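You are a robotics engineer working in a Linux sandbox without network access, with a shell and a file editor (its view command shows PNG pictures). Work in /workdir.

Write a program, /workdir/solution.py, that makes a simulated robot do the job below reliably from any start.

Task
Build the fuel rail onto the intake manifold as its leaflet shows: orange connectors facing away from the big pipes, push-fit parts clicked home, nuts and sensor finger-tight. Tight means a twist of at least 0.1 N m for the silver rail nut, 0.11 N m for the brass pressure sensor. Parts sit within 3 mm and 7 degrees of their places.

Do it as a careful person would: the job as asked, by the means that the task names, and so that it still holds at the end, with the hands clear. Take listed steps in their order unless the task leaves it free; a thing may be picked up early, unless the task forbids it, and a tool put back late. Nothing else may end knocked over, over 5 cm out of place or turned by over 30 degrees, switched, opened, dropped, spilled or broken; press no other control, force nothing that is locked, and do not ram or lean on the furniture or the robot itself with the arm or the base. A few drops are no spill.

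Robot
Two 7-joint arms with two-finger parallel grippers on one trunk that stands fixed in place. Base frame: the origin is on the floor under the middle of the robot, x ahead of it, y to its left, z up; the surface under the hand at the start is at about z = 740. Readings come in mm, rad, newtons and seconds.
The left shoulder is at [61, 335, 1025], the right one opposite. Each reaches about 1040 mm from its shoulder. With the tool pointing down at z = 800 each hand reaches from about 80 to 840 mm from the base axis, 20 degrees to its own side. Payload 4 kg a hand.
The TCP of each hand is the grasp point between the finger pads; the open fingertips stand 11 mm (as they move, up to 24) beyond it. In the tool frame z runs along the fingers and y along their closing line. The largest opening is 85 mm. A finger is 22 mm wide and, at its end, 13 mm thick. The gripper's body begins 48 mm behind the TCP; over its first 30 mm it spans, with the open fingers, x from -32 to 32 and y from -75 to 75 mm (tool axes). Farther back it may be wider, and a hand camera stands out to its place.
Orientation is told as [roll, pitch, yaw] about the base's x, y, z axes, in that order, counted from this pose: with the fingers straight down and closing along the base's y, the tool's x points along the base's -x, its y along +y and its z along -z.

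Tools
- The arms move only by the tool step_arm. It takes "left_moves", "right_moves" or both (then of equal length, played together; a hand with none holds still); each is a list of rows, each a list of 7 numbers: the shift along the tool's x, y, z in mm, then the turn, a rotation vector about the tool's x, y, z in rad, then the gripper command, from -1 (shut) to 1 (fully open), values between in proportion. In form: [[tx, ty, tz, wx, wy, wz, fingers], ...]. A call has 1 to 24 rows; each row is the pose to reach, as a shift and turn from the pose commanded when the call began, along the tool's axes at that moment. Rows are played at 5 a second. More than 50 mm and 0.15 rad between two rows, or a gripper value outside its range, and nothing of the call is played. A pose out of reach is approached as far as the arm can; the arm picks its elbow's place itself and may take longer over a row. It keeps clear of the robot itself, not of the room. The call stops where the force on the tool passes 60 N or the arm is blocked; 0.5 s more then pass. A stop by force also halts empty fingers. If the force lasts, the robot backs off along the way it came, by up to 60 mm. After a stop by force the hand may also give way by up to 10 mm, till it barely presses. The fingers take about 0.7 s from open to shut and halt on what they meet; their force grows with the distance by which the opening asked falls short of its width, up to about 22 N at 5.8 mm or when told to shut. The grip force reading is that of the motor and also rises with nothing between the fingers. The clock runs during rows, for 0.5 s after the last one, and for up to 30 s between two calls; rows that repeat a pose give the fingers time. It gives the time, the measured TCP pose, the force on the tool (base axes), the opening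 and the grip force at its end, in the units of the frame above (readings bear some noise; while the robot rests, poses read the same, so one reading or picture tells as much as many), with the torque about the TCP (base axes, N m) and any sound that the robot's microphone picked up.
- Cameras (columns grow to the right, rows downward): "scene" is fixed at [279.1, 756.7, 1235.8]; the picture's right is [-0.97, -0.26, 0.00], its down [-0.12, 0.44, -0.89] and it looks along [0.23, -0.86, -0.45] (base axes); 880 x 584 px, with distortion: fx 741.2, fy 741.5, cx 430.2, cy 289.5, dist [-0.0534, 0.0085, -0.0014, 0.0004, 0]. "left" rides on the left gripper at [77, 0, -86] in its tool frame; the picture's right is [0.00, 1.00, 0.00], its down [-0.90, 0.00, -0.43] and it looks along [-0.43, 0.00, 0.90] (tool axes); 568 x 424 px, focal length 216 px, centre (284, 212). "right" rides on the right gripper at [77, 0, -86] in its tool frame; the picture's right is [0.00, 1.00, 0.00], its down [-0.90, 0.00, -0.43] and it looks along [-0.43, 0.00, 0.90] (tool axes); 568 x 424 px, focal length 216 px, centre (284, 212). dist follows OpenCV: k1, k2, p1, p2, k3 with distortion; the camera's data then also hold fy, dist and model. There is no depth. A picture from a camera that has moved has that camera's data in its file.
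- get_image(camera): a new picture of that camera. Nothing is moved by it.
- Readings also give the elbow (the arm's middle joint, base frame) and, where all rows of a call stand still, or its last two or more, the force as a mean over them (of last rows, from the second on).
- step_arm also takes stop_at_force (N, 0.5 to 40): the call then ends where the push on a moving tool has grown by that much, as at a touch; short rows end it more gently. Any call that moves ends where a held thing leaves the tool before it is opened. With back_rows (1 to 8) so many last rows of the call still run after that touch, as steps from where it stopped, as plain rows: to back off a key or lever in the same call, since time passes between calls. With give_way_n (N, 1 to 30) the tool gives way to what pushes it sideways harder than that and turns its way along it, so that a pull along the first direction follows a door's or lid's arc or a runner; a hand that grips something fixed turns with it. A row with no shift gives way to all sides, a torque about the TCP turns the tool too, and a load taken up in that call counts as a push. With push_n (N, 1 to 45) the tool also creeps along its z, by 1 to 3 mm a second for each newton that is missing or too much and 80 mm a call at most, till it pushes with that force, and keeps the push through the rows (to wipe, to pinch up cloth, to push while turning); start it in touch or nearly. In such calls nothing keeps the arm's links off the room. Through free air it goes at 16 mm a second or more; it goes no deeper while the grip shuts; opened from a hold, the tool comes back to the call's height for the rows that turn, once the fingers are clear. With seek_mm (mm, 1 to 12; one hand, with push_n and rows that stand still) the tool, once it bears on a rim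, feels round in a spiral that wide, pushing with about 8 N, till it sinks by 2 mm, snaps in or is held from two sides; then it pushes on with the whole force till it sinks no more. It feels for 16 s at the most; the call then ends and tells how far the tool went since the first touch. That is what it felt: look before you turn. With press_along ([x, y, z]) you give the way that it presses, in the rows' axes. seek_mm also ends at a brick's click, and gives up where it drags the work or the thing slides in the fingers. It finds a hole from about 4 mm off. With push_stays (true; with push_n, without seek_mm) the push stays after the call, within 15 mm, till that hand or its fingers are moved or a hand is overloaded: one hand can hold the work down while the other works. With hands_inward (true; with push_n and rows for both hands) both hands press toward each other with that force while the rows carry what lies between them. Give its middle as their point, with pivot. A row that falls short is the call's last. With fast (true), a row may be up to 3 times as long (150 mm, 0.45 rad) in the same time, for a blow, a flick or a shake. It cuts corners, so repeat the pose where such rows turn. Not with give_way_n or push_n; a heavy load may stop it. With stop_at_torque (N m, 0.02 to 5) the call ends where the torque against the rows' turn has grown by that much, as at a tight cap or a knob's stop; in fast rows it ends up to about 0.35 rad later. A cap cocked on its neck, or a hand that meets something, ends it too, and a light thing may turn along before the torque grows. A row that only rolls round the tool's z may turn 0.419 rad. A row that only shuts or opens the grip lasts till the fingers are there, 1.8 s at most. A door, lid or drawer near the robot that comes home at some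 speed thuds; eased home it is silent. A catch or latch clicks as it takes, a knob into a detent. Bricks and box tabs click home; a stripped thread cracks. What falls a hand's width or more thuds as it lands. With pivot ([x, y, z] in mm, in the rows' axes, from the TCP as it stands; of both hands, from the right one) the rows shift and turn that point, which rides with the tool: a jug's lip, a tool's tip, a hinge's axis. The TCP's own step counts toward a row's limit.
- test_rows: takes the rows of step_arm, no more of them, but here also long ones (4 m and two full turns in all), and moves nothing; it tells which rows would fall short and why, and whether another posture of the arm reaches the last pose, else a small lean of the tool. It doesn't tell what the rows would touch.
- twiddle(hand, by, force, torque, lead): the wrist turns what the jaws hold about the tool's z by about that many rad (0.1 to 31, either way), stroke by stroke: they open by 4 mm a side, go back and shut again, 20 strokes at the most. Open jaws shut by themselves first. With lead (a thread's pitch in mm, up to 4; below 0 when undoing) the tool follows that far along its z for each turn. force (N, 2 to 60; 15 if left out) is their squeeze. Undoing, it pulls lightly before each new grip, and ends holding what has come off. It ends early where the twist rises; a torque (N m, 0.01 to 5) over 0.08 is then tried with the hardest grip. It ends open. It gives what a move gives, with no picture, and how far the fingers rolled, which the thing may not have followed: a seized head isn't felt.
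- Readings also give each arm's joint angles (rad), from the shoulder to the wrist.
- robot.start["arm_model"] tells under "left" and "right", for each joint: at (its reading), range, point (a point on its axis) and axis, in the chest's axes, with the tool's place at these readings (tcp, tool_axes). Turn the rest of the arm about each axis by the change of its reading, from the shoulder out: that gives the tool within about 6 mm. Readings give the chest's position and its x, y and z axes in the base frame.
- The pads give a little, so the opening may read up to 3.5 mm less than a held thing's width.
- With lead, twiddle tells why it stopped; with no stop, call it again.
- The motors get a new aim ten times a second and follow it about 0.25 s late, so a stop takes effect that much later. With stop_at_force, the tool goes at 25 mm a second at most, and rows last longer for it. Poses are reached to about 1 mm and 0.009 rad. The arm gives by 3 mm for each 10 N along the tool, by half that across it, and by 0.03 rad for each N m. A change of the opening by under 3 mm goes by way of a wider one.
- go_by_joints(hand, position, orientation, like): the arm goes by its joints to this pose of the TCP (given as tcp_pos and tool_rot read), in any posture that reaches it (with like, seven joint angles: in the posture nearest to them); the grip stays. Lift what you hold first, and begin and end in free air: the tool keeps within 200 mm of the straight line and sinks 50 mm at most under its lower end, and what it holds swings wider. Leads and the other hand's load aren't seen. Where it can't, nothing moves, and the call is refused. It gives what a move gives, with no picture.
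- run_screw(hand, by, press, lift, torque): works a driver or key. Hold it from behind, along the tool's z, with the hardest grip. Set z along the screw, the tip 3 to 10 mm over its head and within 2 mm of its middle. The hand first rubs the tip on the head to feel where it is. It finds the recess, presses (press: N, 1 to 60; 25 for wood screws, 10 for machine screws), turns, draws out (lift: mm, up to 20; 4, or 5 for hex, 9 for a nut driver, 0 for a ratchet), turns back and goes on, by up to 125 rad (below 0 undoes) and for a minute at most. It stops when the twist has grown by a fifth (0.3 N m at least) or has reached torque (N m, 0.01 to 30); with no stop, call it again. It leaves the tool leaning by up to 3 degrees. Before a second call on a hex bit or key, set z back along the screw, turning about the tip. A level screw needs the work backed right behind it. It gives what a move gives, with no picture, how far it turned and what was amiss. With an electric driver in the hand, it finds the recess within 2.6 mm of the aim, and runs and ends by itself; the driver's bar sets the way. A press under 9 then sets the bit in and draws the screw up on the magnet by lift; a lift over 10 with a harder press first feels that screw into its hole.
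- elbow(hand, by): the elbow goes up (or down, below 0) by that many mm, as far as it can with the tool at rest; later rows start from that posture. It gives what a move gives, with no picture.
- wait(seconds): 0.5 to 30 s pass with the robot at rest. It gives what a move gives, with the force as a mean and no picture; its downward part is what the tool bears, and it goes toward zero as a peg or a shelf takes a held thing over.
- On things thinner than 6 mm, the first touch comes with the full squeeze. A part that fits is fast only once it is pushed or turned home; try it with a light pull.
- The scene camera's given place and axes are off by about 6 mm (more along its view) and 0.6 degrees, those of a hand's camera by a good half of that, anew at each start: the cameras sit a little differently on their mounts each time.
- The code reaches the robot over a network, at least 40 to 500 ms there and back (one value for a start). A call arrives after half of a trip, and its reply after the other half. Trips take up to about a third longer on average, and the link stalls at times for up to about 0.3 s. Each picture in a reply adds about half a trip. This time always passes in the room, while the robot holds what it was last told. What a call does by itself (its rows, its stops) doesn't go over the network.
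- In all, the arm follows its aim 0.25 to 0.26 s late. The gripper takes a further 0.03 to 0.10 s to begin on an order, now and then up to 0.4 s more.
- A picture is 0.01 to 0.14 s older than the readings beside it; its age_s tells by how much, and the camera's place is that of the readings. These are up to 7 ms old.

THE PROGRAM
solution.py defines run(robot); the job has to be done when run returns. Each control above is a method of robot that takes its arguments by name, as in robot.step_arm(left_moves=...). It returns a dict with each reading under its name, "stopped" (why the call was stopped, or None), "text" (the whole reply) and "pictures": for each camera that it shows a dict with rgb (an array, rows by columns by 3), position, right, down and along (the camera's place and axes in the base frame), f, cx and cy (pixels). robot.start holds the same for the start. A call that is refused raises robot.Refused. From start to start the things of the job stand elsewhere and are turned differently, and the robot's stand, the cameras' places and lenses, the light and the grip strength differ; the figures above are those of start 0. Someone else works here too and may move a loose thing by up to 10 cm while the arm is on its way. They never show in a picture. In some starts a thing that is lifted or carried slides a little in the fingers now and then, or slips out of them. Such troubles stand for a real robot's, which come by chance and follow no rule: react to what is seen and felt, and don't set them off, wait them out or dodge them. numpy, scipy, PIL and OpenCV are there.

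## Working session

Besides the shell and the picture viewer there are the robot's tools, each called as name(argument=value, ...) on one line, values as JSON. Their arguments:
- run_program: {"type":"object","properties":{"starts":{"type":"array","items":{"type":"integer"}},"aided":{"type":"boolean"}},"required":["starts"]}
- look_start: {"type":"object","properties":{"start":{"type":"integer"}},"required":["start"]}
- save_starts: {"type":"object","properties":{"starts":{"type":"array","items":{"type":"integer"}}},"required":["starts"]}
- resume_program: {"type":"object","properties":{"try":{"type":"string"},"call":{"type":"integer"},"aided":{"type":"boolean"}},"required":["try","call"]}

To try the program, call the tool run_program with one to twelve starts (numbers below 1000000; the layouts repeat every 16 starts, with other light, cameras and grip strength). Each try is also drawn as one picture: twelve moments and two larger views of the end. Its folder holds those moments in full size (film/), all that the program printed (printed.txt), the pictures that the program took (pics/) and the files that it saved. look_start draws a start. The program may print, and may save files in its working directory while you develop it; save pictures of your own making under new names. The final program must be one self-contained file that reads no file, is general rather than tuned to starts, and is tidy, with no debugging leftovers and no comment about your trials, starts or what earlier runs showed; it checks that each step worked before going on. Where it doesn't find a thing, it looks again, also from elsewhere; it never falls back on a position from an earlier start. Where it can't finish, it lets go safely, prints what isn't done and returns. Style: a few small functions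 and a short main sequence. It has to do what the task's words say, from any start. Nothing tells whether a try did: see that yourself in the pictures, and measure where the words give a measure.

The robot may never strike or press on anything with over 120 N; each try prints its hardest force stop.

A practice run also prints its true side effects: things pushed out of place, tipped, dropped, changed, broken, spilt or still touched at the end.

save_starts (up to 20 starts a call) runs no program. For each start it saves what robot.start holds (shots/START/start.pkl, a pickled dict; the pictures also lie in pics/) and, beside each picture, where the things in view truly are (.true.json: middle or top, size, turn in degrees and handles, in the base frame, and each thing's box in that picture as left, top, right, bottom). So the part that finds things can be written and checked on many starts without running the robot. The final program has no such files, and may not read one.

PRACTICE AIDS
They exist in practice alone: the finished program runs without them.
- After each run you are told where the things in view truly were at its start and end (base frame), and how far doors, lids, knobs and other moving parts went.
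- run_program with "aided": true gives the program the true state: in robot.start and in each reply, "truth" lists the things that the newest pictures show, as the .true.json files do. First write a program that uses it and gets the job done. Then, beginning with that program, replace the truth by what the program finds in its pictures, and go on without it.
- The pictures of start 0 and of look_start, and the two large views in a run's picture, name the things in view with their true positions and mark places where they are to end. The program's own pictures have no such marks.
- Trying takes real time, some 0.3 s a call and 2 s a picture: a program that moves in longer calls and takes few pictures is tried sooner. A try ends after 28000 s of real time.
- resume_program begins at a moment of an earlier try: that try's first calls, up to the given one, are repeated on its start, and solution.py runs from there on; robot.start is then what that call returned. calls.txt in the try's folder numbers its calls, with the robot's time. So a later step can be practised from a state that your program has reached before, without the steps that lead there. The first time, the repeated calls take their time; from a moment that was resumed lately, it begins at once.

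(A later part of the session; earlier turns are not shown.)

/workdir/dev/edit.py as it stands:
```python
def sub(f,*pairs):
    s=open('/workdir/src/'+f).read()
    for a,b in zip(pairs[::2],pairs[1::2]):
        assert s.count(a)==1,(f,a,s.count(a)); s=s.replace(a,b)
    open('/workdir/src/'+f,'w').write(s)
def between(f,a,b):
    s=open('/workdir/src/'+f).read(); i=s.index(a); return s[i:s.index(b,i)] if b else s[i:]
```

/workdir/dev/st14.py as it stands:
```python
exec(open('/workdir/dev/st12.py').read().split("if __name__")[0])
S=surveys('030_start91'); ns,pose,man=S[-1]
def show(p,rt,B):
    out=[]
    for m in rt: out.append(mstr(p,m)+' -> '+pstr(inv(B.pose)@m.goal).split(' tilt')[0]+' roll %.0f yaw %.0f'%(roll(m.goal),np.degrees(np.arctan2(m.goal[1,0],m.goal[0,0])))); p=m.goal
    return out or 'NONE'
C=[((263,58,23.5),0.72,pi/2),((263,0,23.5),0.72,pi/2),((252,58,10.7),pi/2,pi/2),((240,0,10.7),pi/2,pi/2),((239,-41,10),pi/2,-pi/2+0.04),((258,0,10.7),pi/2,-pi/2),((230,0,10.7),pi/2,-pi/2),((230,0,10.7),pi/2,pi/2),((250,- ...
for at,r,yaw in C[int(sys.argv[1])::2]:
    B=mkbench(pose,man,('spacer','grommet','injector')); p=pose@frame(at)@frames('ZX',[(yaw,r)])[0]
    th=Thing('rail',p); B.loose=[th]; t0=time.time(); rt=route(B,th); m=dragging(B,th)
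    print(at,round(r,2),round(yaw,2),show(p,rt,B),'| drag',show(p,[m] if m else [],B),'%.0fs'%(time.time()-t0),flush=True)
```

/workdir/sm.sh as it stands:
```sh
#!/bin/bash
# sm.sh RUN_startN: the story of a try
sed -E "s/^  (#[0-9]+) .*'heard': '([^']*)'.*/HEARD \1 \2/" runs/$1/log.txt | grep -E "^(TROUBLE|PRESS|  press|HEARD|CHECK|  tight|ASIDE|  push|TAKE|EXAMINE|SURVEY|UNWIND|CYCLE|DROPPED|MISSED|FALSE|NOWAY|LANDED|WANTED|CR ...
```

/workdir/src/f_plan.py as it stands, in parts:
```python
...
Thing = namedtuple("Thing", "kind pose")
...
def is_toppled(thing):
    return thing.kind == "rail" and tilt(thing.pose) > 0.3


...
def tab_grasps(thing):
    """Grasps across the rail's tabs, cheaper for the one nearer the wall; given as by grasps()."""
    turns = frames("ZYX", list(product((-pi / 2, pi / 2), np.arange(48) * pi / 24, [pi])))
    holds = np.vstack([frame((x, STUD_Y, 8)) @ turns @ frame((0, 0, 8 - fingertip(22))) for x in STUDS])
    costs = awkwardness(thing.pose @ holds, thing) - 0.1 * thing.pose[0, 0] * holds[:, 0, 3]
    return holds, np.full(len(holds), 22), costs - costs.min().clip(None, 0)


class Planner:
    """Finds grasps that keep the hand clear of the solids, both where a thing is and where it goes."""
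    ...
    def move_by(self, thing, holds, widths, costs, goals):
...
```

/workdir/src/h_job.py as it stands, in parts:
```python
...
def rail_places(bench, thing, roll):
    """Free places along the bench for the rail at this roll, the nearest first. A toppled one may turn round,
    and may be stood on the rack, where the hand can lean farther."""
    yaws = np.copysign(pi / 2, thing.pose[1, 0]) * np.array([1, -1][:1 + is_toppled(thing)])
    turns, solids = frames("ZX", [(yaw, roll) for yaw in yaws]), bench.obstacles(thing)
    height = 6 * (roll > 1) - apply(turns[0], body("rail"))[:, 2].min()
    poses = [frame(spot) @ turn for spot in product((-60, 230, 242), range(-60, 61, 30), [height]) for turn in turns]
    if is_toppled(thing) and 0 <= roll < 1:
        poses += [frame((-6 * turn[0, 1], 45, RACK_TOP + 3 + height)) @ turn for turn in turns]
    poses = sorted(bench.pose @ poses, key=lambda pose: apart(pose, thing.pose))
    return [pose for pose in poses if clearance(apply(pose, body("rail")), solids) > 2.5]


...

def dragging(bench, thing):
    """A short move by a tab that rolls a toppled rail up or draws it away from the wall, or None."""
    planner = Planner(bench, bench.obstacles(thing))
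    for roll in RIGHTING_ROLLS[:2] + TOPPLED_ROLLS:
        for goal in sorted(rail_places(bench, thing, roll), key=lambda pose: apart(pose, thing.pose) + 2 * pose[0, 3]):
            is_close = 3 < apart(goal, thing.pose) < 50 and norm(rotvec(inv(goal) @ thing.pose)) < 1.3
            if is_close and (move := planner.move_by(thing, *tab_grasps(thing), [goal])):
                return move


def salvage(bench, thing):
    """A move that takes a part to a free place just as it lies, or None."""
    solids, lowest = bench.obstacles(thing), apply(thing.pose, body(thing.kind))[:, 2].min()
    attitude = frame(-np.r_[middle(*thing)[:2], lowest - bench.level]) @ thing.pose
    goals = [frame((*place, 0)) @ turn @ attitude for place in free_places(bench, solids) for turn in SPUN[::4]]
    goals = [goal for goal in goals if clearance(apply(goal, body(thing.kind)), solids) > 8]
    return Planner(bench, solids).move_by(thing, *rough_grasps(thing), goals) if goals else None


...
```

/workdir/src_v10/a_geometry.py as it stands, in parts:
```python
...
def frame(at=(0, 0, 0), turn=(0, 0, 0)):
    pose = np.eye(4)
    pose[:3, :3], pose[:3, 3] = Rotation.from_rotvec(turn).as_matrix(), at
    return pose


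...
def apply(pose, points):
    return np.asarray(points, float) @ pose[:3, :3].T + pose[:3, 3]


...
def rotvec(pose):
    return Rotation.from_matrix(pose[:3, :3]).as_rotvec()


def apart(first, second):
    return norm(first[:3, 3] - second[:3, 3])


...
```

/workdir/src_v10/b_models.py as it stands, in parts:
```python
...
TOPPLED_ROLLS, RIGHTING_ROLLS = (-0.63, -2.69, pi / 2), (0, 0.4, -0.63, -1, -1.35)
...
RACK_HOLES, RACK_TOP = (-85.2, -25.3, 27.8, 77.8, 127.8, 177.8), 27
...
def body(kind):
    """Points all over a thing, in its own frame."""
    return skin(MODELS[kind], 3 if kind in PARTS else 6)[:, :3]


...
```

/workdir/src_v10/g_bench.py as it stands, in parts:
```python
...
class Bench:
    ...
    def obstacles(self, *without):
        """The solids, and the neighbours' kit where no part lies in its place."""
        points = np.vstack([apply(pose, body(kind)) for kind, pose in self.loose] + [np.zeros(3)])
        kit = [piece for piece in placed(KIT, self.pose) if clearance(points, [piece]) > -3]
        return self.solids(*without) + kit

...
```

```bash
cd /workdir; for s in 5 1 3 13; do echo "=== $s"; ./sm.sh 032_start$s 170 | grep -v ^SURVEY | sed -E 's/^EXAMINE rail .*-> /  EX /' ; done; grep -A12 CRASH runs/032_start*/log.txt | head -30
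```

```text
=== 5
CYCLE (1, 250, 0.75)
  EX [624.6 52.8 773.2] tilt 0.1 yaw -90.0 0.656
WANTED upright again
CYCLE (-1, 250, 0.9)
  EX [624.6 52.8 773.3] tilt 0.1 yaw -90.0 0.631
TAKE rail left 20 lean 21.131 39.222 T 0.2 [685.5 19.7 774.8] tilt 51.6 yaw -90.0
DROPPED (-1, 250, 0.9) 35
LANDED [252.0 -29.4 9.5] tilt 90.3 yaw -94.3 roll 90 real 305
  EX [687.8 20.4 749.6] tilt 90.0 yaw -94.4 0.585
TAKE rail left 22 lean 14.963 15.0 T 0.2 [665.5 19.7 756.5] tilt 90.0 yaw -90.0
LANDED [231.5 -28.6 10.0] tilt 89.4 yaw -89.4 roll 89 real 410
  EX [666.8 21.2 749.2] tilt 88.5 yaw -89.5 0.606
TAKE rail right 22 lean 21.032 22.5 T 0.4 [665.5 19.7 756.5] tilt 90.0 yaw -90.0
LANDED [231.5 -31.3 9.5] tilt 90.1 yaw -90.3 roll 90 real 508
  EX [666.4 18.7 749.1] tilt 89.4 yaw -90.3 0.605
TAKE rail left 22 lean 6.867 7.5 T 0.4 [665.5 19.7 756.5] tilt 90.0 yaw -90.0
LANDED [232.0 -24.0 11.3] tilt 89.7 yaw -89.7 roll 90 real 602
  EX [667.5 21.1 749.9] tilt 90.0 yaw -89.7 0.607
TAKE rail right 22 lean 0.03 0.0 T 1.8 [665.5 19.7 756.5] tilt 90.0 yaw -90.0
LANDED [230.3 -30.5 9.7] tilt 89.3 yaw -89.9 roll 89 real 718
  EX [665.1 19.5 749.4] tilt 88.5 yaw -89.9 0.607
TAKE rail right 22 lean 20.968 22.5 T 1.4 [665.5 19.7 756.5] tilt 90.0 yaw -90.0
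UNWIND right [0.391, 0.161, 1.009, 1.703, -0.14, 1.353, 0.642]
LANDED [232.5 -29.8 9.3] tilt 90.1 yaw -89.7 roll 90 real 824
  EX [667.4 20.2 749.1] tilt 89.4 yaw -89.6 0.58
TAKE rail right 22 lean 6.946 7.5 T 4.4 [665.5 19.7 756.5] tilt 90.0 yaw -90.0
LANDED [228.8 -30.7 9.6] tilt 89.4 yaw -90.4 roll 89 real 929
  EX [663.5 19.3 749.2] tilt 88.5 yaw -90.4 0.584
TAKE rail left 22 lean 20.956 22.5 T 4.4 [665.5 19.7 756.5] tilt 90.0 yaw -90.0
LANDED [231.0 -29.1 9.8] tilt 90.3 yaw -90.2 roll 90 real 1034
  EX [666.2 20.7 749.0] tilt 89.3 yaw -90.3 0.588
TAKE rail right 22 lean 0.686 0.0 T 5.797 [665.5 19.7 756.5] tilt 90.0 yaw -90.0
LANDED [231.8 -31.2 9.5] tilt 90.1 yaw -90.7 roll 90 real 1129
  EX [666.7 18.6 749.4] tilt 89.4 yaw -90.7 0.609
TAKE rail right 22 lean 21.873 22.5 T 5.197 [665.5 19.7 756.5] tilt 90.0 yaw -90.0
UNWIND right [0.546, 0.218, 1.253, 1.705, -0.209, 1.372, 0.742]
LANDED [229.3 -28.2 9.8] tilt 89.4 yaw -90.1 roll 89 real 1237
  EX [664.3 21.7 749.4] tilt 88.6 yaw -90.1 0.6
TAKE rail left 22 lean 6.072 7.5 T 9.499 [665.5 19.7 756.5] tilt 90.0 yaw -90.0
LANDED [231.9 -28.1 10.0] tilt 90.3 yaw -89.8 roll 90 real 1326
CRASH Traceback (most recent call last):
=== 1
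CYCLE (-1, 250, 0.9)
  EX [575.0 152.3 773.1] tilt 0.1 yaw -90.0 0.649
TAKE rail left 20 lean 15.0 36.686 T 0.2 [635.0 118.9 774.5] tilt 51.6 yaw -90.1
DROPPED (-1, 250, 0.9) 35
LANDED [240.4 -30.7 9.5] tilt 95.1 yaw -89.9 roll 95 real 296
  EX [625.3 118.9 749.8] tilt 94.8 yaw -90.1 0.498
TAKE rail left 22 lean 12.294 7.5 T 0.0 [615.0 119.0 756.2] tilt 90.0 yaw -90.1
LANDED [230.1 -29.1 10.2] tilt 89.5 yaw -89.8 roll 90 real 420
  EX [614.9 120.0 749.1] tilt 88.3 yaw -89.9 0.623
TAKE rail left 22 lean 5.812 7.5 T 0.8 [615.0 119.0 756.2] tilt 90.0 yaw -90.1
LANDED [230.8 -31.8 10.2] tilt 91.8 yaw -90.6 roll 92 real 517
  EX [615.8 117.4 749.3] tilt 89.7 yaw -90.6 0.634
TAKE rail left 22 lean 7.178 7.5 T 1.399 [615.0 119.0 756.2] tilt 90.0 yaw -90.1
LANDED [229.8 -31.6 10.2] tilt 93.8 yaw -90.3 roll 94 real 611
  EX [614.8 117.6 749.4] tilt 89.3 yaw -90.3 0.598
TAKE rail right 22 lean 29.261 30.0 T 1.4 [615.0 119.0 756.2] tilt 90.0 yaw -90.1
UNWIND right [0.218, 0.138, 0.801, 1.705, -0.103, 1.34, 0.6]
LANDED [230.2 -28.5 9.8] tilt 89.6 yaw -90.0 roll 90 real 711
  EX [614.9 120.8 749.2] tilt 88.4 yaw -90.0 0.591
TAKE rail left 22 lean 1.623 0.0 T 4.799 [615.0 119.0 756.2] tilt 90.0 yaw -90.1
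LANDED [230.6 -30.7 10.1] tilt 90.4 yaw -90.5 roll 90 real 807
  EX [615.5 118.5 749.2] tilt 89.4 yaw -90.5 0.63
TAKE rail left 22 lean 6.901 7.5 T 4.399 [615.0 119.0 756.2] tilt 90.0 yaw -90.1
LANDED [231.1 -29.6 10.0] tilt 89.5 yaw -89.8 roll 89 real 902
  EX [616.3 119.6 750.2] tilt 89.9 yaw -90.0 0.612
TAKE rail left 22 lean 7.378 7.5 T 5.799 [615.0 119.0 756.2] tilt 90.0 yaw -90.1
LANDED [229.3 -31.1 10.6] tilt 89.7 yaw -90.1 roll 90 real 1001
  EX [614.7 118.1 750.4] tilt 90.0 yaw -90.2 0.639
TAKE rail left 20 lean 15.0 14.989 T 1.5 [615.0 119.0 756.2] tilt 90.0 yaw -90.1
LANDED [230.8 -30.0 10.1] tilt 89.5 yaw -89.6 roll 89 real 1091
  EX [615.8 119.2 749.3] tilt 88.7 yaw -89.7 0.632
TAKE rail left 22 lean 6.151 7.5 T 0.4 [615.0 119.0 756.2] tilt 90.0 yaw -90.1
LANDED [228.5 -31.1 10.1] tilt 89.4 yaw -90.0 roll 89 real 1182
UNWIND left [1.321, 0.243, 0.831, 2.182, -0.251, 0.812, -0.328]
  EX [613.2 118.1 749.1] tilt 88.2 yaw -90.1 0.598
TAKE rail left 22 lean 5.72 7.5 T 0.4 [615.0 119.0 756.2] tilt 90.0 yaw -90.1
LANDED [230.3 -29.0 10.2] tilt 89.6 yaw -90.0 roll 90 real 1278
CRASH Traceback (most recent call last):
=== 3
CYCLE (1, 243, 0.95)
  EX [723.5 135.9 761.7] tilt 0.6 yaw 92.1 0.681
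WANTED upright again
CYCLE (-1, 245, -0.5)
  EX [723.6 135.9 761.7] tilt 0.5 yaw 92.1 0.676
WANTED upright again
CYCLE (1, 256, 0.7)
  EX [723.4 136.1 761.7] tilt 0.6 yaw 92.1 0.677
WANTED upright again
CYCLE (-1, 256, 0.9)
  EX [723.5 136.0 761.6] tilt 0.5 yaw 92.1 0.684
TAKE rail left 20 lean 15.002 37.057 T 1.5 [740.7 130.1 774.7] tilt 51.6 yaw -90.0
DROPPED (-1, 256, 0.9) 35
LANDED [245.1 30.5 10.1] tilt 90.5 yaw -89.8 roll 91 real 357
  EX [729.7 130.4 750.2] tilt 90.1 yaw -89.7 0.578
TAKE rail left 22 lean 22.599 22.5 T 0.0 [714.7 130.1 756.4] tilt 90.0 yaw -90.0
LANDED [231.7 27.9 10.3] tilt 89.4 yaw -90.7 roll 89 real 457
  EX [716.8 128.0 750.5] tilt 89.0 yaw -90.6 0.574
TAKE rail left 22 lean 6.52 7.5 T 0.8 [714.7 130.1 756.4] tilt 90.0 yaw -90.0
LANDED [230.2 31.3 10.0] tilt 93.1 yaw -89.7 roll 93 real 547
  EX [715.2 131.1 750.0] tilt 88.9 yaw -89.7 0.565
TAKE rail left 22 lean 6.396 7.5 T 1.799 [714.7 130.1 756.4] tilt 90.0 yaw -90.0
LANDED [229.8 28.5 10.0] tilt 89.1 yaw -90.3 roll 89 real 640
  EX [714.7 128.6 750.3] tilt 88.8 yaw -90.2 0.588
TAKE rail left 22 lean 6.347 7.5 T 4.5 [714.7 130.1 756.4] tilt 90.0 yaw -90.0
LANDED [228.7 30.7 10.1] tilt 89.4 yaw -89.9 roll 89 real 728
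  EX [713.7 130.7 750.3] tilt 88.8 yaw -89.9 0.579
TAKE rail left 22 lean 6.291 7.5 T 4.399 [714.7 130.1 756.4] tilt 90.0 yaw -90.0
LANDED [229.4 29.1 10.3] tilt 89.5 yaw -90.2 roll 89 real 823
  EX [714.3 129.2 750.3] tilt 88.9 yaw -90.1 0.591
TAKE rail left 20 lean 15.003 16.141 T 1.5 [714.7 100.1 756.4] tilt 90.0 yaw -90.0
LANDED [231.3 0.5 10.4] tilt 89.1 yaw -89.7 roll 89 real 929
  EX [716.4 101.4 751.0] tilt 90.4 yaw -89.8 0.163
TROUBLE no rail lies where one was seen
LANDED [255.8 -17.1 9.5] tilt 89.1 yaw -90.9 roll 89 real 1037
  EX [740.5 82.6 750.0] tilt 89.6 yaw -90.9 0.507
TAKE rail left 22 lean 14.576 15.0 T 0.0 [714.7 70.1 756.4] tilt 90.0 yaw -90.0
LANDED [229.9 -28.9 10.3] tilt 89.5 yaw -89.9 roll 89 real 1129
  EX [715.0 71.3 750.4] tilt 88.4 yaw -89.8 0.57
TAKE rail right 22 lean 5.926 7.5 T 0.4 [714.7 70.1 756.4] tilt 90.0 yaw -90.0
LANDED [228.7 -31.1 9.8] tilt 89.1 yaw -90.6 roll 89 real 1233
  EX [714.2 68.7 750.1] tilt 88.8 yaw -90.4 0.564
TAKE rail left 22 lean 13.792 15.0 T 0.4 [714.7 70.1 756.4] tilt 90.0 yaw -90.0
LANDED [229.9 -29.4 10.1] tilt 93.3 yaw -89.8 roll 93 real 1334
CRASH Traceback (most recent call last):
=== 13
CYCLE (1, 256, 0.7)
  EX [624.7 102.7 773.1] tilt 0.3 yaw -90.0 0.67
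WANTED upright again
CYCLE (-1, 256, 0.9)
  EX [624.7 102.8 772.8] tilt 0.2 yaw -90.0 0.66
TAKE rail left 20 lean 14.995 53.302 T 0.0 [691.0 70.5 774.4] tilt 51.6 yaw -90.0
DROPPED (-1, 256, 0.9) 35
LANDED [232.2 -26.1 10.0] tilt 90.1 yaw -91.2 roll 90 real 312
  EX [667.6 74.6 749.7] tilt 90.2 yaw -91.3 0.665
TAKE rail left 22 lean 7.71 7.5 T 0.2 [665.0 70.4 756.1] tilt 90.0 yaw -90.0
LANDED [230.4 -28.9 9.8] tilt 89.1 yaw -89.8 roll 89 real 418
  EX [665.2 71.6 749.3] tilt 88.5 yaw -89.8 0.68
TAKE rail right 22 lean 13.485 15.0 T 0.8 [665.0 70.4 756.1] tilt 90.0 yaw -90.0
LANDED [231.4 -30.4 9.6] tilt 90.1 yaw -90.6 roll 90 real 515
  EX [666.6 69.6 749.7] tilt 90.1 yaw -90.7 0.646
TAKE rail right 22 lean 15.102 15.0 T 1.399 [665.0 70.4 756.1] tilt 90.0 yaw -90.0
LANDED [230.3 -30.9 10.5] tilt 93.8 yaw -90.4 roll 94 real 629
  EX [664.8 69.1 749.4] tilt 88.5 yaw -90.4 0.682
TAKE rail right 22 lean 28.471 30.0 T 1.199 [665.0 70.4 756.1] tilt 90.0 yaw -90.0
LANDED [230.3 -28.0 9.8] tilt 89.5 yaw -89.8 roll 89 real 735
  EX [664.9 72.1 749.2] tilt 88.6 yaw -89.8 0.688
TAKE rail left 22 lean 13.614 15.0 T 4.791 [665.0 70.4 756.1] tilt 90.0 yaw -90.0
LANDED [231.1 -29.6 9.8] tilt 89.8 yaw -90.2 roll 90 real 831
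  EX [666.4 71.6 749.8] tilt 90.2 yaw -90.2 0.664
TAKE rail right 22 lean 15.158 15.0 T 4.799 [665.0 70.4 756.1] tilt 90.0 yaw -90.0
UNWIND right [0.429, 0.171, 1.061, 1.705, -0.152, 1.354, 0.66]
LANDED [228.6 -30.0 10.0] tilt 89.4 yaw -90.1 roll 89 real 939
  EX [663.5 70.2 749.4] tilt 88.6 yaw -90.1 0.67
TAKE rail right 22 lean 1.428 0.0 T 5.398 [665.0 70.4 756.1] tilt 90.0 yaw -90.0
LANDED [230.5 -30.3 9.5] tilt 90.0 yaw -90.4 roll 90 real 1049
  EX [665.2 69.7 749.1] tilt 89.2 yaw -90.4 0.695
TAKE rail right 22 lean 29.187 30.0 T 5.398 [665.0 70.4 756.1] tilt 90.0 yaw -90.0
LANDED [231.8 -28.1 9.8] tilt 94.7 yaw -90.3 roll 95 real 1159
  EX [666.9 72.2 749.6] tilt 90.5 yaw -90.4 0.672
TAKE rail left 22 lean 8.036 7.5 T 8.796 [665.0 70.4 756.1] tilt 90.0 yaw -90.0
LANDED [228.9 -29.6 9.9] tilt 89.0 yaw -89.9 roll 89 real 1256
  EX [664.0 71.1 749.5] tilt 88.4 yaw -89.8 0.694
TAKE rail right 22 lean 13.445 15.0 T 8.798 [665.0 70.4 756.1] tilt 90.0 yaw -90.0
UNWIND right [0.487, 0.194, 1.159, 1.717, -0.183, 1.349, 0.707]
LANDED [230.8 -30.7 10.0] tilt 94.5 yaw -90.4 roll 94 real 1353
CRASH Traceback (most recent call last):
runs/032_start1/log.txt:CRASH Traceback (most recent call last):
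runs/032_start1/log.txt-  File "solution.py", line 1845, in run
runs/032_start1/log.txt-    repeat(bench,right); log('WANTED upright again'); k+=1
runs/032_start1/log.txt-    ~~~~~~^^^^^^^^^^^^^
runs/032_start1/log.txt-  File "solution.py", line 1755, in repeat
runs/032_start1/log.txt-    if not step(bench, *arguments):
runs/032_start1/log.txt-           ~~~~^^^^^^^^^^^^^^^^^^^
runs/032_start1/log.txt-  File "solution.py", line 1835, in right
runs/032_start1/log.txt-    advance(bench,'rail'); return True
runs/032_start1/log.txt-    ~~~~~~~^^^^^^^^^^^^^^
runs/032_start1/log.txt-  File "solution.py", line 1725, in advance
runs/032_start1/log.txt-    drag(bench, thing, move)
runs/032_start1/log.txt-    ~~~~^^^^^^^^^^^^^^^^^^^^
--
runs/032_start13/log.txt:CRASH Traceback (most recent call last):
runs/032_start13/log.txt-  File "solution.py", line 1845, in run
runs/032_start13/log.txt-    repeat(bench,right); log('WANTED upright again'); k+=1
runs/032_start13/log.txt-    ~~~~~~^^^^^^^^^^^^^
runs/032_start13/log.txt-  File "solution.py", line 1755, in repeat
runs/032_start13/log.txt-    if not step(bench, *arguments):
runs/032_start13/log.txt-           ~~~~^^^^^^^^^^^^^^^^^^^
runs/032_start13/log.txt-  File "solution.py", line 1835, in right
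runs/032_start13/log.txt-    advance(bench,'rail'); return True
runs/032_start13/log.txt-    ~~~~~~~^^^^^^^^^^^^^^
runs/032_start13/log.txt-  File "solution.py", line 1725, in advance
runs/032_start13/log.txt-    drag(bench, thing, move)
runs/032_start13/log.txt-    ~~~~^^^^^^^^^^^^^^^^^^^^
--
runs/032_start3/log.txt:CRASH Traceback (most recent call last):
runs/032_start3/log.txt-  File "solution.py", line 1845, in run
```

```bash
cd /workdir; cat > /tmp/e5.py <<'EOF'
exec(open('dev/edit.py').read())
sub('h_job.py',between('h_job.py','    height = 6 * (roll > 1)','    poses = sorted(bench.pose @ poses'),
'''    height, rows = -apply(turns[0], body("rail"))[:, 2].min(), (-60, 227 if roll > 1 else 230, 242)
    poses = [frame(spot) @ turn for spot in product(rows, range(-60, 61, 30), [height]) for turn in turns]
    if is_toppled(thing) and roll >= 0:
        poses += [frame((6 * (turn[0, 2] - turn[0, 1]), 45, RACK_TOP + 3 + height)) @ turn for turn in turns]
''',between('h_job.py','def dragging','def salvage'),'''def dragging(bench, thing):
    """A short move by a tab that draws a toppled rail away from the wall, if it can upright; or None."""
    def rear(pose):
        return apply(pose, body("rail"))[:, 0].max()

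    planner = Planner(bench, bench.obstacles(thing))
    for roll in RIGHTING_ROLLS[:2] + TOPPLED_ROLLS:
        for goal in sorted(rail_places(bench, thing, roll), key=lambda pose: apart(pose, thing.pose) + 2 * rear(pose)):
            is_close = apart(goal, thing.pose) < 50 and norm(rotvec(inv(goal) @ thing.pose)) < 1.3
            if is_close and rear(goal) < rear(thing.pose) - 3:
                if move := planner.move_by(thing, *tab_grasps(thing), [goal]):
                    return move


''')
EOF
python3 /tmp/e5.py; python3 - <<'EOF'
s=open('/workdir/dev/st14.py').read()
a=s.index('C=['); b=s.index('\n',a)
s=s[:a]+"C=[((263,58,23.5),0.72,pi/2),((252,58,10.7),pi/2,pi/2),((258,0,10.7),pi/2,-pi/2),((227,0,9.5),pi/2,-pi/2),((227,0,9.5),pi/2,pi/2),((229,-30,9.5),pi/2,-pi/2),((229,30,9.5),pi/2,pi/2),((225.5,-30,10),pi/2-.03,-pi/2+.01),((-6,45,37),pi/2,-pi/2),((6,45,37),pi/2,pi/2),((-4,45,36.5),pi/2+.06,-pi/2),((250,-45,23),-0.63,-pi/2),((262,-45,23),-0.63,pi/2),((255,0,28),-2.69,pi/2),((245,0,28),-2.69,-pi/2),((230,0,23),-0.63,-pi/2)]"+s[b:]
s=s.replace("B.loose=[th];","B.loose=[th,Thing('damper',pose@frame((-60,0,0)))];")
open('/workdir/dev/st14.py','w').write(s)
EOF
(python3 dev/st14.py 0 > /tmp/a.txt 2>&1 &) ; python3 dev/st14.py 1; sleep 8; cat /tmp/a.txt
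```

```text
(252, 58, 10.7) 1.57 1.57 NONE | drag ['l22 23>23 -> [242.0 30.0 10.7] roll 90 yaw 90'] 5s
(227, 0, 9.5) 1.57 -1.57 NONE | drag NONE 4s
(229, -30, 9.5) 1.57 -1.57 NONE | drag NONE 6s
(225.5, -30, 10) 1.54 -1.56 NONE | drag NONE 5s
(6, 45, 37) 1.57 1.57 ['l20 15>15 T1.5 -> [-6.0 45.0 40.7] roll 90 yaw -90', 'r20 25>42 -> [242.0 0.0 24.4] roll 23 yaw 90'] | drag ['l22 30>37 -> [7.9 45.0 54.4] roll 23 yaw 90'] 4s
(250, -45, 23) -0.63 -1.57 ['l20 30>30 -> [230.0 0.0 24.1] roll -36 yaw -90', 'l20 5>41 T0.8 -> [230.0 0.0 22.0] roll 0 yaw -90'] | drag NONE 6s
(255, 0, 28) -2.69 1.57 ['l20 40>37 -> [242.0 0.0 43.5] roll -77 yaw -90'] | drag NONE 5s
(230, 0, 23) -0.63 -1.57 ['l20 5>41 T1.5 -> [230.0 0.0 22.0] roll 0 yaw -90'] | drag NONE 4s
(263, 58, 23.5) 0.72 1.57 NONE | drag ['l22 11>30 -> [230.0 30.0 24.4] roll 23 yaw 90'] 5s
(258, 0, 10.7) 1.57 -1.57 NONE | drag ['l22 15>15 -> [242.0 0.0 10.7] roll 90 yaw -90'] 5s
(227, 0, 9.5) 1.57 1.57 NONE | drag NONE 6s
(229, 30, 9.5) 1.57 1.57 NONE | drag NONE 5s
(-6, 45, 37) 1.57 -1.57 ['r20 25>42 -> [242.0 0.0 24.4] roll 23 yaw 90'] | drag NONE 3s
(-4, 45, 36.5) 1.63 -1.57 ['r20 30>41 T1.5 -> [242.0 0.0 24.4] roll 23 yaw 90'] | drag NONE 4s
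(262, -45, 23) -0.63 1.57 NONE | drag NONE 6s
(245, 0, 28) -2.69 -1.57 NONE | drag NONE 7s
```

```bash
cd /workdir && ls && wc -l final_v10.py solution.py && diff -rq src src_v10
```

```text
dev
dump.py
final.sh
final_v10.py
lg.sh
mk.sh
mon.txt
pics
runs
shots
show.py
sm.sh
solution.py
src
src_v1
src_v10
src_v2
src_v3
src_v4
src_v5
src_v5a
src_v6
src_v7
src_v8
src_v9
src_v9a
src_v9b
src_v9c
start0
  1729 final_v10.py
  1849 solution.py
  3578 total
Files src/f_plan.py and src_v10/f_plan.py differ
Files src/h_job.py and src_v10/h_job.py differ
```

```bash
cd /workdir && cp final_v10.py solution.py && python3 dev/lint.py solution.py; ls runs | tail -20; sed -n 1,420p solution.py
```

```text
undefined set()
unused {'run', '_', '__call__', '__init__'}
unused attrs set()
1729 lines
030_start90
030_start91
030_start93
030_start95
031_start100
031_start101
031_start102
031_start103
031_start104
031_start105
031_start106
031_start107
031_start96
031_start97
031_start98
031_start99
032_start1
032_start13
032_start3
032_start5
"""Builds the fuel rail onto the intake manifold, as its leaflet shows.

Lengths are in mm, angles in rad, and a pose is a 4 x 4 matrix in the base frame. Every thing is a
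list of rods and boxes, which serves to find it in the hand cameras and to keep the hands off it.
"""
from collections import namedtuple
from contextlib import suppress
from functools import cache
from itertools import islice, product

import cv2
import numpy as np
from numpy import pi
from numpy.linalg import inv, norm
from scipy.optimize import least_squares
from scipy.spatial.transform import Rotation


class Trouble(Exception):
    """A step did not work out."""


class OutOfReach(Trouble):
    """An arm fell short of its goal."""


# ---------------------------------------------------------------- poses and solids

Piece = namedtuple("Piece", "pose half is_round bore colour has_edges", defaults=[True])


def frame(at=(0, 0, 0), turn=(0, 0, 0)):
    pose = np.eye(4)
    pose[:3, :3], pose[:3, 3] = Rotation.from_rotvec(turn).as_matrix(), at
    return pose


def frames(axes, angles):
    """Poses at the origin, one for each row of Euler angles."""
    poses = np.tile(np.eye(4), (len(angles), 1, 1))
    poses[:, :3, :3] = Rotation.from_euler(axes, angles).as_matrix()
    return poses


def apply(pose, points):
    return np.asarray(points, float) @ pose[:3, :3].T + pose[:3, 3]


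def raised(pose, by):
    return frame((0, 0, by)) @ pose


def rotvec(pose):
    return Rotation.from_matrix(pose[:3, :3]).as_rotvec()


def apart(first, second):
    return norm(first[:3, 3] - second[:3, 3])


def tilt(pose):
    return np.arccos(np.clip(pose[..., 2, 2], -1, 1))


def wrap(angle):
    return (angle + pi) % (2 * pi) - pi


def rod(colour, radius, low, high, x=0, y=0, bore=0):
    half = np.array([radius, radius, (high - low) / 2])
    return Piece(frame((x, y, (low + high) / 2)), half, True, bore, colour)


def box(colour, at, size, turn=(0, 0, 0)):
    return Piece(frame(at, turn), np.array(size) / 2, False, 0, colour)


def block(x0, x1, y0, y1, top):
    return box("", ((x0 + x1) / 2, (y0 + y1) / 2, top / 2), (x1 - x0, y1 - y0, top))


def placed(model, pose):
    return [piece._replace(pose=pose @ piece.pose) for piece in model]


def distances(points, pieces):
    """How far each piece is from each point; below 0 where the point is inside."""
    poses, half, is_round = (np.array([piece[k] for piece in pieces]) for k in range(3))
    local = (np.reshape(points, (1, -1, 3)) - poses[:, None, :3, 3]) @ poses[:, :3, :3]
    x, y, z = (abs(local[..., k]) - half[:, k, None] for k in range(3))
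    x[is_round], y[is_round] = np.hypot(local[is_round, :, 0], local[is_round, :, 1]) - half[is_round, :1], -1e3
    return np.sqrt(x.clip(0) ** 2 + y.clip(0) ** 2 + z.clip(0) ** 2) + np.maximum(np.maximum(x, y), z).clip(None, 0)


def near(points, pieces, reach):
    """The pieces within reach of any of the points."""
    return [piece for piece, gap in zip(pieces, distances(points, pieces).min(1)) if gap < reach] if pieces else []


def clearance(points, pieces):
    """The least distance between the points and the pieces, or 30 if it is more."""
    return distances(points, pieces).min(initial=30) if pieces else 30


def corners(piece):
    return apply(piece.pose, np.array(list(product((-1, 1), repeat=3))) * piece.half)


def crossing(starts, rays, piece):
    """At what multiples of the rays they enter and leave the piece."""
    start, ray, half = apply(inv(piece.pose), starts), rays @ piece.pose[:3, :3] + 1e-9, piece.half - 0.15
    ends = np.stack([(-half - start) / ray, (half - start) / ray])
    enter, leave = ends.min(0).max(-1), ends.max(0).min(-1)
    if piece.is_round:
        span = (ray[..., :2] ** 2).sum(-1)
        nearest = -(start * ray)[..., :2].sum(-1) / span
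        chord = np.sqrt((nearest ** 2 - ((start[..., :2] ** 2).sum(-1) - half[0] ** 2) / span).clip(0))
        enter, leave = np.maximum(enter, nearest - chord), np.minimum(leave, nearest + chord)
    return enter, leave


def hidden(points, eye, pieces):
    """Which points have a piece between them and the eye."""
    hit = np.zeros(len(points), bool)
    for piece in pieces:
        enter, leave = crossing(points, eye - points, piece)
        hit |= np.maximum(enter, 0) < np.minimum(leave, 1)
    return hit


class Relief:
    """How high the solids stand over each mm of the bench, once grown by each of some margins."""

    def __init__(self, solids, level, margins):
        self.corner, self.size = np.array([50, -700]), np.array([900, 1400])
        heights = np.zeros(self.size, np.float32)
        for piece in solids:
            cells = (corners(piece)[:, :2] - self.corner).round().astype(int).clip(0, self.size - 1)
            (x0, y0), (x1, y1) = cells.min(0), cells.max(0)
            feet = np.mgrid[x0:x1 + 1, y0:y1 + 1, :1].reshape(3, -1).T + (*self.corner, 0)
            enter, leave = crossing(feet, np.array([0, 0, 1]), piece)
            patch = heights[x0:x1 + 1, y0:y1 + 1]
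            patch[:] = np.maximum(patch, (leave * (enter < leave)).reshape(patch.shape))
        discs = (np.uint8(np.hypot(*np.mgrid[-r:r + 1, -r:r + 1]) < r + 0.4) for r in margins)
        grown = [cv2.dilate(heights, disc).ravel() + r for disc, r in zip(discs, margins)]
        self.heights = np.maximum(grown, np.float32(level + 0.7))

    def lack(self, points):
        """For each margin, how far each point would have to rise to keep it."""
        x, y = ((points[:, k] - (self.corner[k] - 0.5)).astype(int) for k in (0, 1))
        return self.heights.take(x * self.size[1] + y, 1, mode="clip") - points[:, 2]


def skin(pieces, gap):
    """Points all over the pieces, about `gap` apart; each with its normal and its piece's number."""
    def spread(low, high):
        return np.linspace(low, high, int((high - low) / gap) + 2)

    found = []
    for number, piece in enumerate(pieces):
        x, y, z = piece.half
        if piece.is_round:
            circles = [(x, h, 0) for h in spread(-z, z)]
            circles += [(r, s * z, s) for r in spread(piece.bore, x)[:-1] for s in (-1, 1)]
            faces = [(r * np.cos(a), r * np.sin(a), h, np.cos(a) * (not s), np.sin(a) * (not s), s)
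                     for r, h, s in circles for a in spread(-pi * r, pi * r)[1:] / max(r, 1)]
        else:
            faces = [(*point, *(np.eye(3)[k] * np.sign(point[k])))
                     for point in product(spread(-x, x), spread(-y, y), spread(-z, z))
                     for k in range(3) if abs(point[k]) == piece.half[k]]
        faces = np.array(faces)
        found.append(np.c_[apply(piece.pose, faces[:, :3]), faces[:, 3:] @ piece.pose[:3, :3].T, [number] * len(faces)])
    found = np.vstack(found)
    return found[distances(found[:, :3], pieces).min(0) > -0.1]


def line(start, end):
    """Points along an edge, each with the edge's direction."""
    length = norm(end - start)
    count = int(np.clip(length / 2.3, 2, 40))
    points = start + np.outer((np.arange(count) + 0.5) / count, end - start)
    return np.c_[points, np.tile((end - start) / length, (count, 1))]


def ring(radius, height):
    angle = np.linspace(0, 2 * pi, int(np.clip(radius * 4, 4, 36)), endpoint=False)
    c, s = np.cos(angle), np.sin(angle)
    return np.c_[radius * c, radius * s, height + 0 * c, -s, c, 0 * c]


def outline(piece, eye):
    """The edges of a piece as they would show from the eye."""
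    radius, _, half = piece.half
    if piece.is_round:
        x, y, _ = apply(inv(piece.pose), eye)
        edges = [ring(r, z) for r in (radius, piece.bore) if r for z in (-half, half)]
        for angle in np.arctan2(y, x) + np.arccos(min(1, radius / np.hypot(x, y))) * np.array([-1, 1]):
            top = np.array([radius * np.cos(angle), radius * np.sin(angle), half])
            edges.append(line(top * [1, 1, -1], top))
    else:
        edges = [line(np.roll([-1, a, b], k) * piece.half, np.roll([1, a, b], k) * piece.half)
                 for k, a, b in product(range(3), (-1, 1), (-1, 1))]
    edges = np.vstack(edges)
    return np.c_[apply(piece.pose, edges[:, :3]), edges[:, 3:] @ piece.pose[:3, :3].T]


# ---------------------------------------------------------------- the things

# The manifold's and the rail's x runs along them, their y towards the big pipes.
BOSSES, STUDS, NIPPLES, PORTS, STUD_Y = (-144, -48, 48, 144), (-96, 96), (-152, 152), (-40, 35), 34
MANIFOLD = [box("silver", (0, 26, 4), (368, 88, 8)),
            *(rod("silver", 14, 8, 28, x, bore=9.7) for x in BOSSES),
            *(rod("silver", 22, 8, 52, x, 42, bore=18) for x in BOSSES),
            *(rod("silver", 9.5, 8, 65, x, STUD_Y) for x in STUDS),
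            *(rod("silver", 4, 65, 125, x, STUD_Y) for x in STUDS)]
RAIL = [*placed([rod("steel", 10, -167, 167)], frame(turn=(0, pi / 2, 0))),
        *(rod("steel", 10.7, -22, -6, x) for x in BOSSES),
        *(rod("steel", 10, 5, 20, x, bore=5.6) for x in PORTS),
        *(rod("steel", 3.9, 8, 30, x) for x in NIPPLES),
        *(box("steel", (x, 23, 8), (22, 46, 3.4)) for x in STUDS),
        *(rod("steel", 4.5, 9.5, 9.8, x, STUD_Y) for x in STUDS)]
# The rolls at which a toppled rail rests: on its tabs, upside down and on its back. Let go at one of
# the second set, it comes to rest upright or on its tabs.
TOPPLED_ROLLS, RIGHTING_ROLLS = (-0.63, -2.69, pi / 2), (0, 0.4, -0.63, -1, -1.35)
# The bench's frame lies on its top, under the rack, with x towards the wall.
RACK_HOLES, RACK_TOP = (-85.2, -25.3, 27.8, 77.8, 127.8, 177.8), 27
RACK = [rod("silver", 5.5, RACK_TOP - 0.1, RACK_TOP, 0, y) for y in RACK_HOLES]
# Rack, rail stand, ledge and leaflets; then the stations to the left and right, and their small kit.
FIXTURES = [block(-14, 14, -111, 201, RACK_TOP), block(178, 202, -167, 173, 4),
            *(rod("", 6, 4, 24, 190, y) for y in (-141, 147)), *(rod("", 4, 4, 40, 210, y) for y in (-93, 99)),
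            *(block(202, 218, y - 10, y + 10, 4) for y in (-93, 99)),
            block(285, 400, -700, 700, 81), box("", (420, 0, 220), (100, 1400, 400), (0, 0.4, 0)),
            block(-80, -49, 368, 600, 45), rod("", 55, 0, 55, 100, 450),
            block(88, 211, -280, -252, 35), rod("", 7, 35, 85, 110, -266), rod("", 10, 35, 132, 187, -266),
            block(66, 237, -520, -318, 10), block(78, 230, -500, -337, 79), block(137, 163, -337, -316, 36),
            block(100, 235, -480, -370, 210), *(rod("", 14, 0, 44, 2, y) for y in (-267, -320, -374))]
KIT = [rod("", 23, 0, 14, 89, 305), rod("", 13, 0, 17, 0, 308), rod("", 6, 0, 20, -66, 308),
       *(rod("", 7, 0, 12, -74, y) for y in (-266, -312, -359))]
# The pale strips round the mat.
BORDERS = [block(-400, -115, -700, 700, 1), block(275, 285, -700, 700, 1),
           block(-115, 275, 212, 240, 1), block(-115, 275, -235, -210, 1)]

# A small part's z runs from its foot to its top, as it sits when fitted.
PARTS = {
    "spacer": [rod("brown", 9, 0, 40, bore=4.7)],
    "grommet": [rod("black", 8.75, 0, 15, bore=5.3)],
    "injector": [box("orange", (0, -13.1, 49.8), (12.3, 17.4, 9.6), (-0.44, 0, 0)), rod("silver", 4.75, 0, 22),
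                 rod("silver", 8.5, 22, 38), rod("black", 8.5, 38, 60), rod("black", 5, 60, 76),
                 rod("green", 6, 69.5, 72.5), box("black", (0, -21, 53.5), (9.4, 0.4, 6), (-0.44, 0, 0))],
    "nut": [rod("silver", 7, 2, 11, bore=4), rod("silver", 8.5, 0, 2)],
    "damper": [rod("red", 15, 12.5, 29), rod("red", 17, 20.5, 23.5), rod("silver", 4.7, 0, 9.3),
               rod("red", 9, 10, 32)._replace(has_edges=False), rod("red", 3, 9.3, 33)._replace(has_edges=False)],
    "sensor": [rod("brass", 12, 9, 20), rod("brass", 4.7, 0, 9), rod("black", 9, 20, 32),
               rod("black", 7, 32, 41, bore=5)],
    "cap": [rod("yellow", 8, 16, 18), rod("yellow", 6.5, 0, 16, bore=4)]}
MODELS = {"manifold": MANIFOLD, "rail": RAIL, **PARTS}
# The slants at which a part comes to rest, and the patches that give it away: colour, radius, height.
RESTS = {"spacer": (0, pi / 2), "grommet": (0, pi / 2), "injector": (0, pi / 2), "nut": (0, pi, 1.7),
         "damper": (0, pi, 1.4), "sensor": (0, pi, 1.75), "cap": (0, pi, 1.5)}
PATCHES = {"spacer": [("brown", 9, 30), ("brown", 9, 12)], "grommet": [("black", 9, 10)], "nut": [("silver", 7, 8)],
           "injector": [("orange", 6, 11), ("orange", 6, 53), ("black", 9, 16)], "damper": [("red", 15, 20)],
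           "sensor": [("brass", 11, 16), ("black", 8, 32)], "cap": [("yellow", 8, 12)]}
# Ranges of hue (degrees), saturation and value, once the picture is balanced on the blue mat.
COLOURS = {"brown": (5, 25, 0.35, 1, 25, 200), "red": (-12, 7, 0.38, 1, 60, 255),
           "orange": (14, 30, 0.45, 1, 95, 255), "brass": (35, 50, 0.32, 1, 40, 255),
           "yellow": (50, 66, 0.36, 1, 70, 255), "green": (125, 165, 0.4, 1, 40, 255),
           "black": (-180, 180, 0, 1, 0, 92), "silver": (-180, 180, 0, 0.17, 85, 255)}


def grip(height, width, depth=5, x=0, turn=(0, 0, 0), spins=()):
    """A round stretch for the pads: its frame, its width, and how far the tips reach past it."""
    return frame((x, 0, height), turn), width, depth, spins


def endwise(length):
    return grip(length / 2, length, turn=(pi / 2, 0, 0), spins=(0, pi))


# The best grips come first. Beyond the first FIRM ones, the part would swing if it were turned up.
FIRM = 3
GRIPS = {"spacer": [grip(28, 18), grip(18, 18), endwise(40)], "grommet": [grip(13.5, 18), grip(9, 18), endwise(15)],
         "cap": [grip(16, 16), endwise(18)], "nut": [grip(8.5, 15), endwise(11)], "damper": [grip(21, 34), endwise(33)],
         "sensor": [grip(16, 25), grip(28, 18), endwise(41)],
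         "injector": [grip(50, 17, spins=(-pi / 2, pi / 2)), grip(30, 17), endwise(76), grip(73, 12), grip(9, 10)],
         "rail": [grip(0, 20, 10, -2, (0, pi / 2, 0)), *(grip(16, 20, x=x) for x in PORTS)]}

# The leaflet's steps in order. For each kind: its seats on the manifold, how far above its seat it first
# meets its mate, below what height it has surely gone in, by how much it is lowered a row, and what holds it.
Step = namedtuple("Step", "seats entry inside pace fastening")
STEPS = {"spacer": Step([(x, STUD_Y, 65) for x in STUDS], 61, 4, 2.5, "weight"),
         "grommet": Step([(x, 0, 21) for x in BOSSES], 7, 3.7, 1.5, "weight"),
         "injector": Step([(x, 0, 14) for x in BOSSES], 22, 10, 1.5, "click"),
         "rail": Step([(0, 0, 100.5)], 21, 3, 0.8, "weight"),
         "nut": Step([(x, STUD_Y, 109.5) for x in STUDS], 17, 13, 1.5, "thread"),
         "damper": Step([(PORTS[0], 0, 111.5)], 9, 5, 1.5, "click"),
         "sensor": Step([(PORTS[1], 0, 111)], 10, 6.5, 1.5, "thread"),
         "cap": Step([(x, 0, 114.5) for x in NIPPLES], 17, 8, 1.5, "click")}
KEYED, PITCH = ("injector", "rail"), 1.25
# For each stint of screwing: how high over the seated part's grip the pads stay at least, and the twist asked.
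STINTS = ((3, 0.18), (3, 0.18), (2, 0.18), (1, 0.18), (0.5, 0.16), (0.5, 0.14), (0.5, 0.125))


@cache
def body(kind):
    """Points all over a thing, in its own frame."""
    return skin(MODELS[kind], 3 if kind in PARTS else 6)[:, :3]


def middle(kind, pose):
    return apply(pose, (0, 0, (body(kind)[:, 2].min() + body(kind)[:, 2].max()) / 2))


CAMERA = (77, 0, -86)


@cache
def hand_model(width):
    """The hand in its tool frame: pads, fingers, knuckles, outer links, the fingers' ribs, body, wrist and camera."""
    tip, side = fingertip(width), width / 2
    pair = [((0, side + 3.5, tip - 19), (22, 7, 38)), ((0, side + 6.5, tip - 24), (21, 13, 38)),
            ((0, side + 14, tip - 52), (38, 32, 30)), ((0, 52, -70), (34, 48, 72)),
            ((0, side + 16, 2.3 * tip - 56), (10, 10, 16)), ((0, side + 29, 2.3 * tip - 70), (10, 18, 20))]
    return [*(box("black", np.multiply(at, (1, s, 1)), size) for at, size in pair for s in (-1, 1)),
            box("black", (0, 0, -70), (60, 80, 50)), box("black", (-42, 0, -100), (26, 36, 44)),
            rod("black", 47, -340, -95), box("black", (72, 0, -147), (80, 48, 134)),
            box("black", (55, 0, -155), (60, 92, 34))]


def fingertip(width):
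    """How far the fingertips stand beyond the TCP at this opening."""
    return 24 - 0.93 * (57 - np.sqrt(57 ** 2 - (width / 2 - 5) ** 2))


# ---------------------------------------------------------------- pictures and edges

class View:
    """A hand camera's picture with the place it was taken from."""

    def __init__(self, picture, mount, hand):
        self.told = frame(picture["position"])
        self.told[:3, :3] = np.transpose([picture[key] for key in ("right", "down", "along")])
        self.focal, self.centre = picture["f"], np.array([picture["cx"], picture["cy"]]) - 0.5
        self.rgb, self.hand = picture["rgb"], hand
        self.toned = 16 * np.sqrt(self.rgb.astype(np.float32))
        self.colours, self.gain = colour_shares(self.rgb), blur_gain(self.toned.mean(2))
        self.remount(mount)
        self.clear = np.zeros(self.rgb.shape[:2], np.uint8)
        self.clear[2:-50, 2:-2] = 1
        for piece in hand[:8]:
            pixels = self.project(corners(piece._replace(half=piece.half + 0.6)))
            cv2.fillConvexPoly(self.clear, cv2.convexHull(pixels.round().astype(np.int32)), 0)

    def remount(self, mount):
        self.pose = self.told @ mount
        self.eye = self.pose[:3, 3]

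    def project(self, points):
        local = (points - self.eye.astype(points.dtype)) @ self.pose[:3, :3].astype(points.dtype)
        return local[..., :2] / np.maximum(local[..., 2:], 5) * self.focal + self.centre.astype(points.dtype)


def blur_gain(grey):
    """By how much a soft lens has flattened the picture's edges."""
    fine, coarse = (np.percentile(np.hypot(*np.gradient(g)), 99) for g in (grey, cv2.GaussianBlur(grey, (0, 0), 2)))
    return np.clip(2.55 * coarse / (fine + 1e-6), 1, 1.4) ** 2


def colour_shares(rgb):
    """For each named colour, a picture of how well each pixel matches it, from 0 to 255."""
    pixels = rgb.astype(np.float32)
    red, green, blue = cv2.split(pixels)
    mat = pixels[(blue > 1.35 * red) & (blue > 1.12 * green) & (blue > 90)]
    if len(mat) > 2000:
        pixels *= np.float32([96, 122, 154] / np.median(mat, 0))
    hue, saturation, value = cv2.split(cv2.cvtColor(pixels, cv2.COLOR_RGB2HSV))
    value, shares = np.minimum(value, 255), {}
    for name, (h0, h1, s0, s1, v0, v1) in COLOURS.items():
        off = [(abs((hue - (h0 + h1) / 2 + 180) % 360 - 180) - (h1 - h0) / 2) / 6,
               (s0 - saturation) / 0.08, (saturation - s1) / 0.08, (v0 - value) / 25, (value - v1) / 25]
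        shares[name] = (255 * np.clip(1 - np.max(off, 0), 0, 1)).astype(np.uint8)
    return shares


def sample(image, pixels):
    """The image's values at a two-dimensional array of pixels; 0 outside it."""
    return cv2.remap(image, pixels.astype(np.float32), None, cv2.INTER_LINEAR)


def match(view, edges, reach):
    """For each model edge point, the picture's edge within reach: pixel, normal and strength."""
    pixel = view.project(edges[:, :3])
    along = view.project(edges[:, :3] + 0.1 * edges[:, 3:]) - pixel
    normal = along[:, ::-1] * [1, -1] / (norm(along, axis=1)[:, None] + 1e-9)
    steps = np.arange(-reach - 1, reach + 1.01, 0.5)
    profile = sample(view.toned, pixel[:, None] + steps[:, None] * normal[:, None])
    slope, steps = norm(profile[:, 2:] - profile[:, :-2], axis=2), steps[2:-2]
    left, middle, right = slope[:, :-2], slope[:, 1:-1], slope[:, 2:]
    peak = middle * (middle >= left) * (middle >= right)
    best = np.arange(len(pixel)), (np.sqrt(peak) * np.exp(-0.7 * (steps / reach) ** 2)).argmax(1)
    offset = steps[best[1]] + 0.25 * np.clip(((right - left) / (2 * middle - left - right + 1e-6))[best], -1, 1)
    return pixel + offset[:, None] * normal, normal, np.clip((view.gain * peak[best] - 4) / 20, 0, 1)


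def sightings(model, pose, views, reach, others=()):
    """Per view: the model's visible edge points, in its own frame, and their matches."""
    pieces, found = placed(model, pose), []
    for view in views:
        edges = np.vstack([outline(piece, view.eye) for piece in pieces if piece.has_edges])
        edges = edges[sample(view.clear, view.project(edges[None, :, :3]))[0] > 0]
        edges = edges[~hidden(edges[:, :3], view.eye, [*pieces, *others])]
        if len(edges) > 5:
            found.append((view, apply(inv(pose), edges[:, :3]), *match(view, edges, reach)))
    return found


def misses(found, pose):
    """By how many pixels the model at this pose misses each matched edge."""
    return np.concatenate([((view.project(apply(pose, points)) - pixel) * normal).sum(1)
                           for view, points, pixel, normal, _ in found])
```

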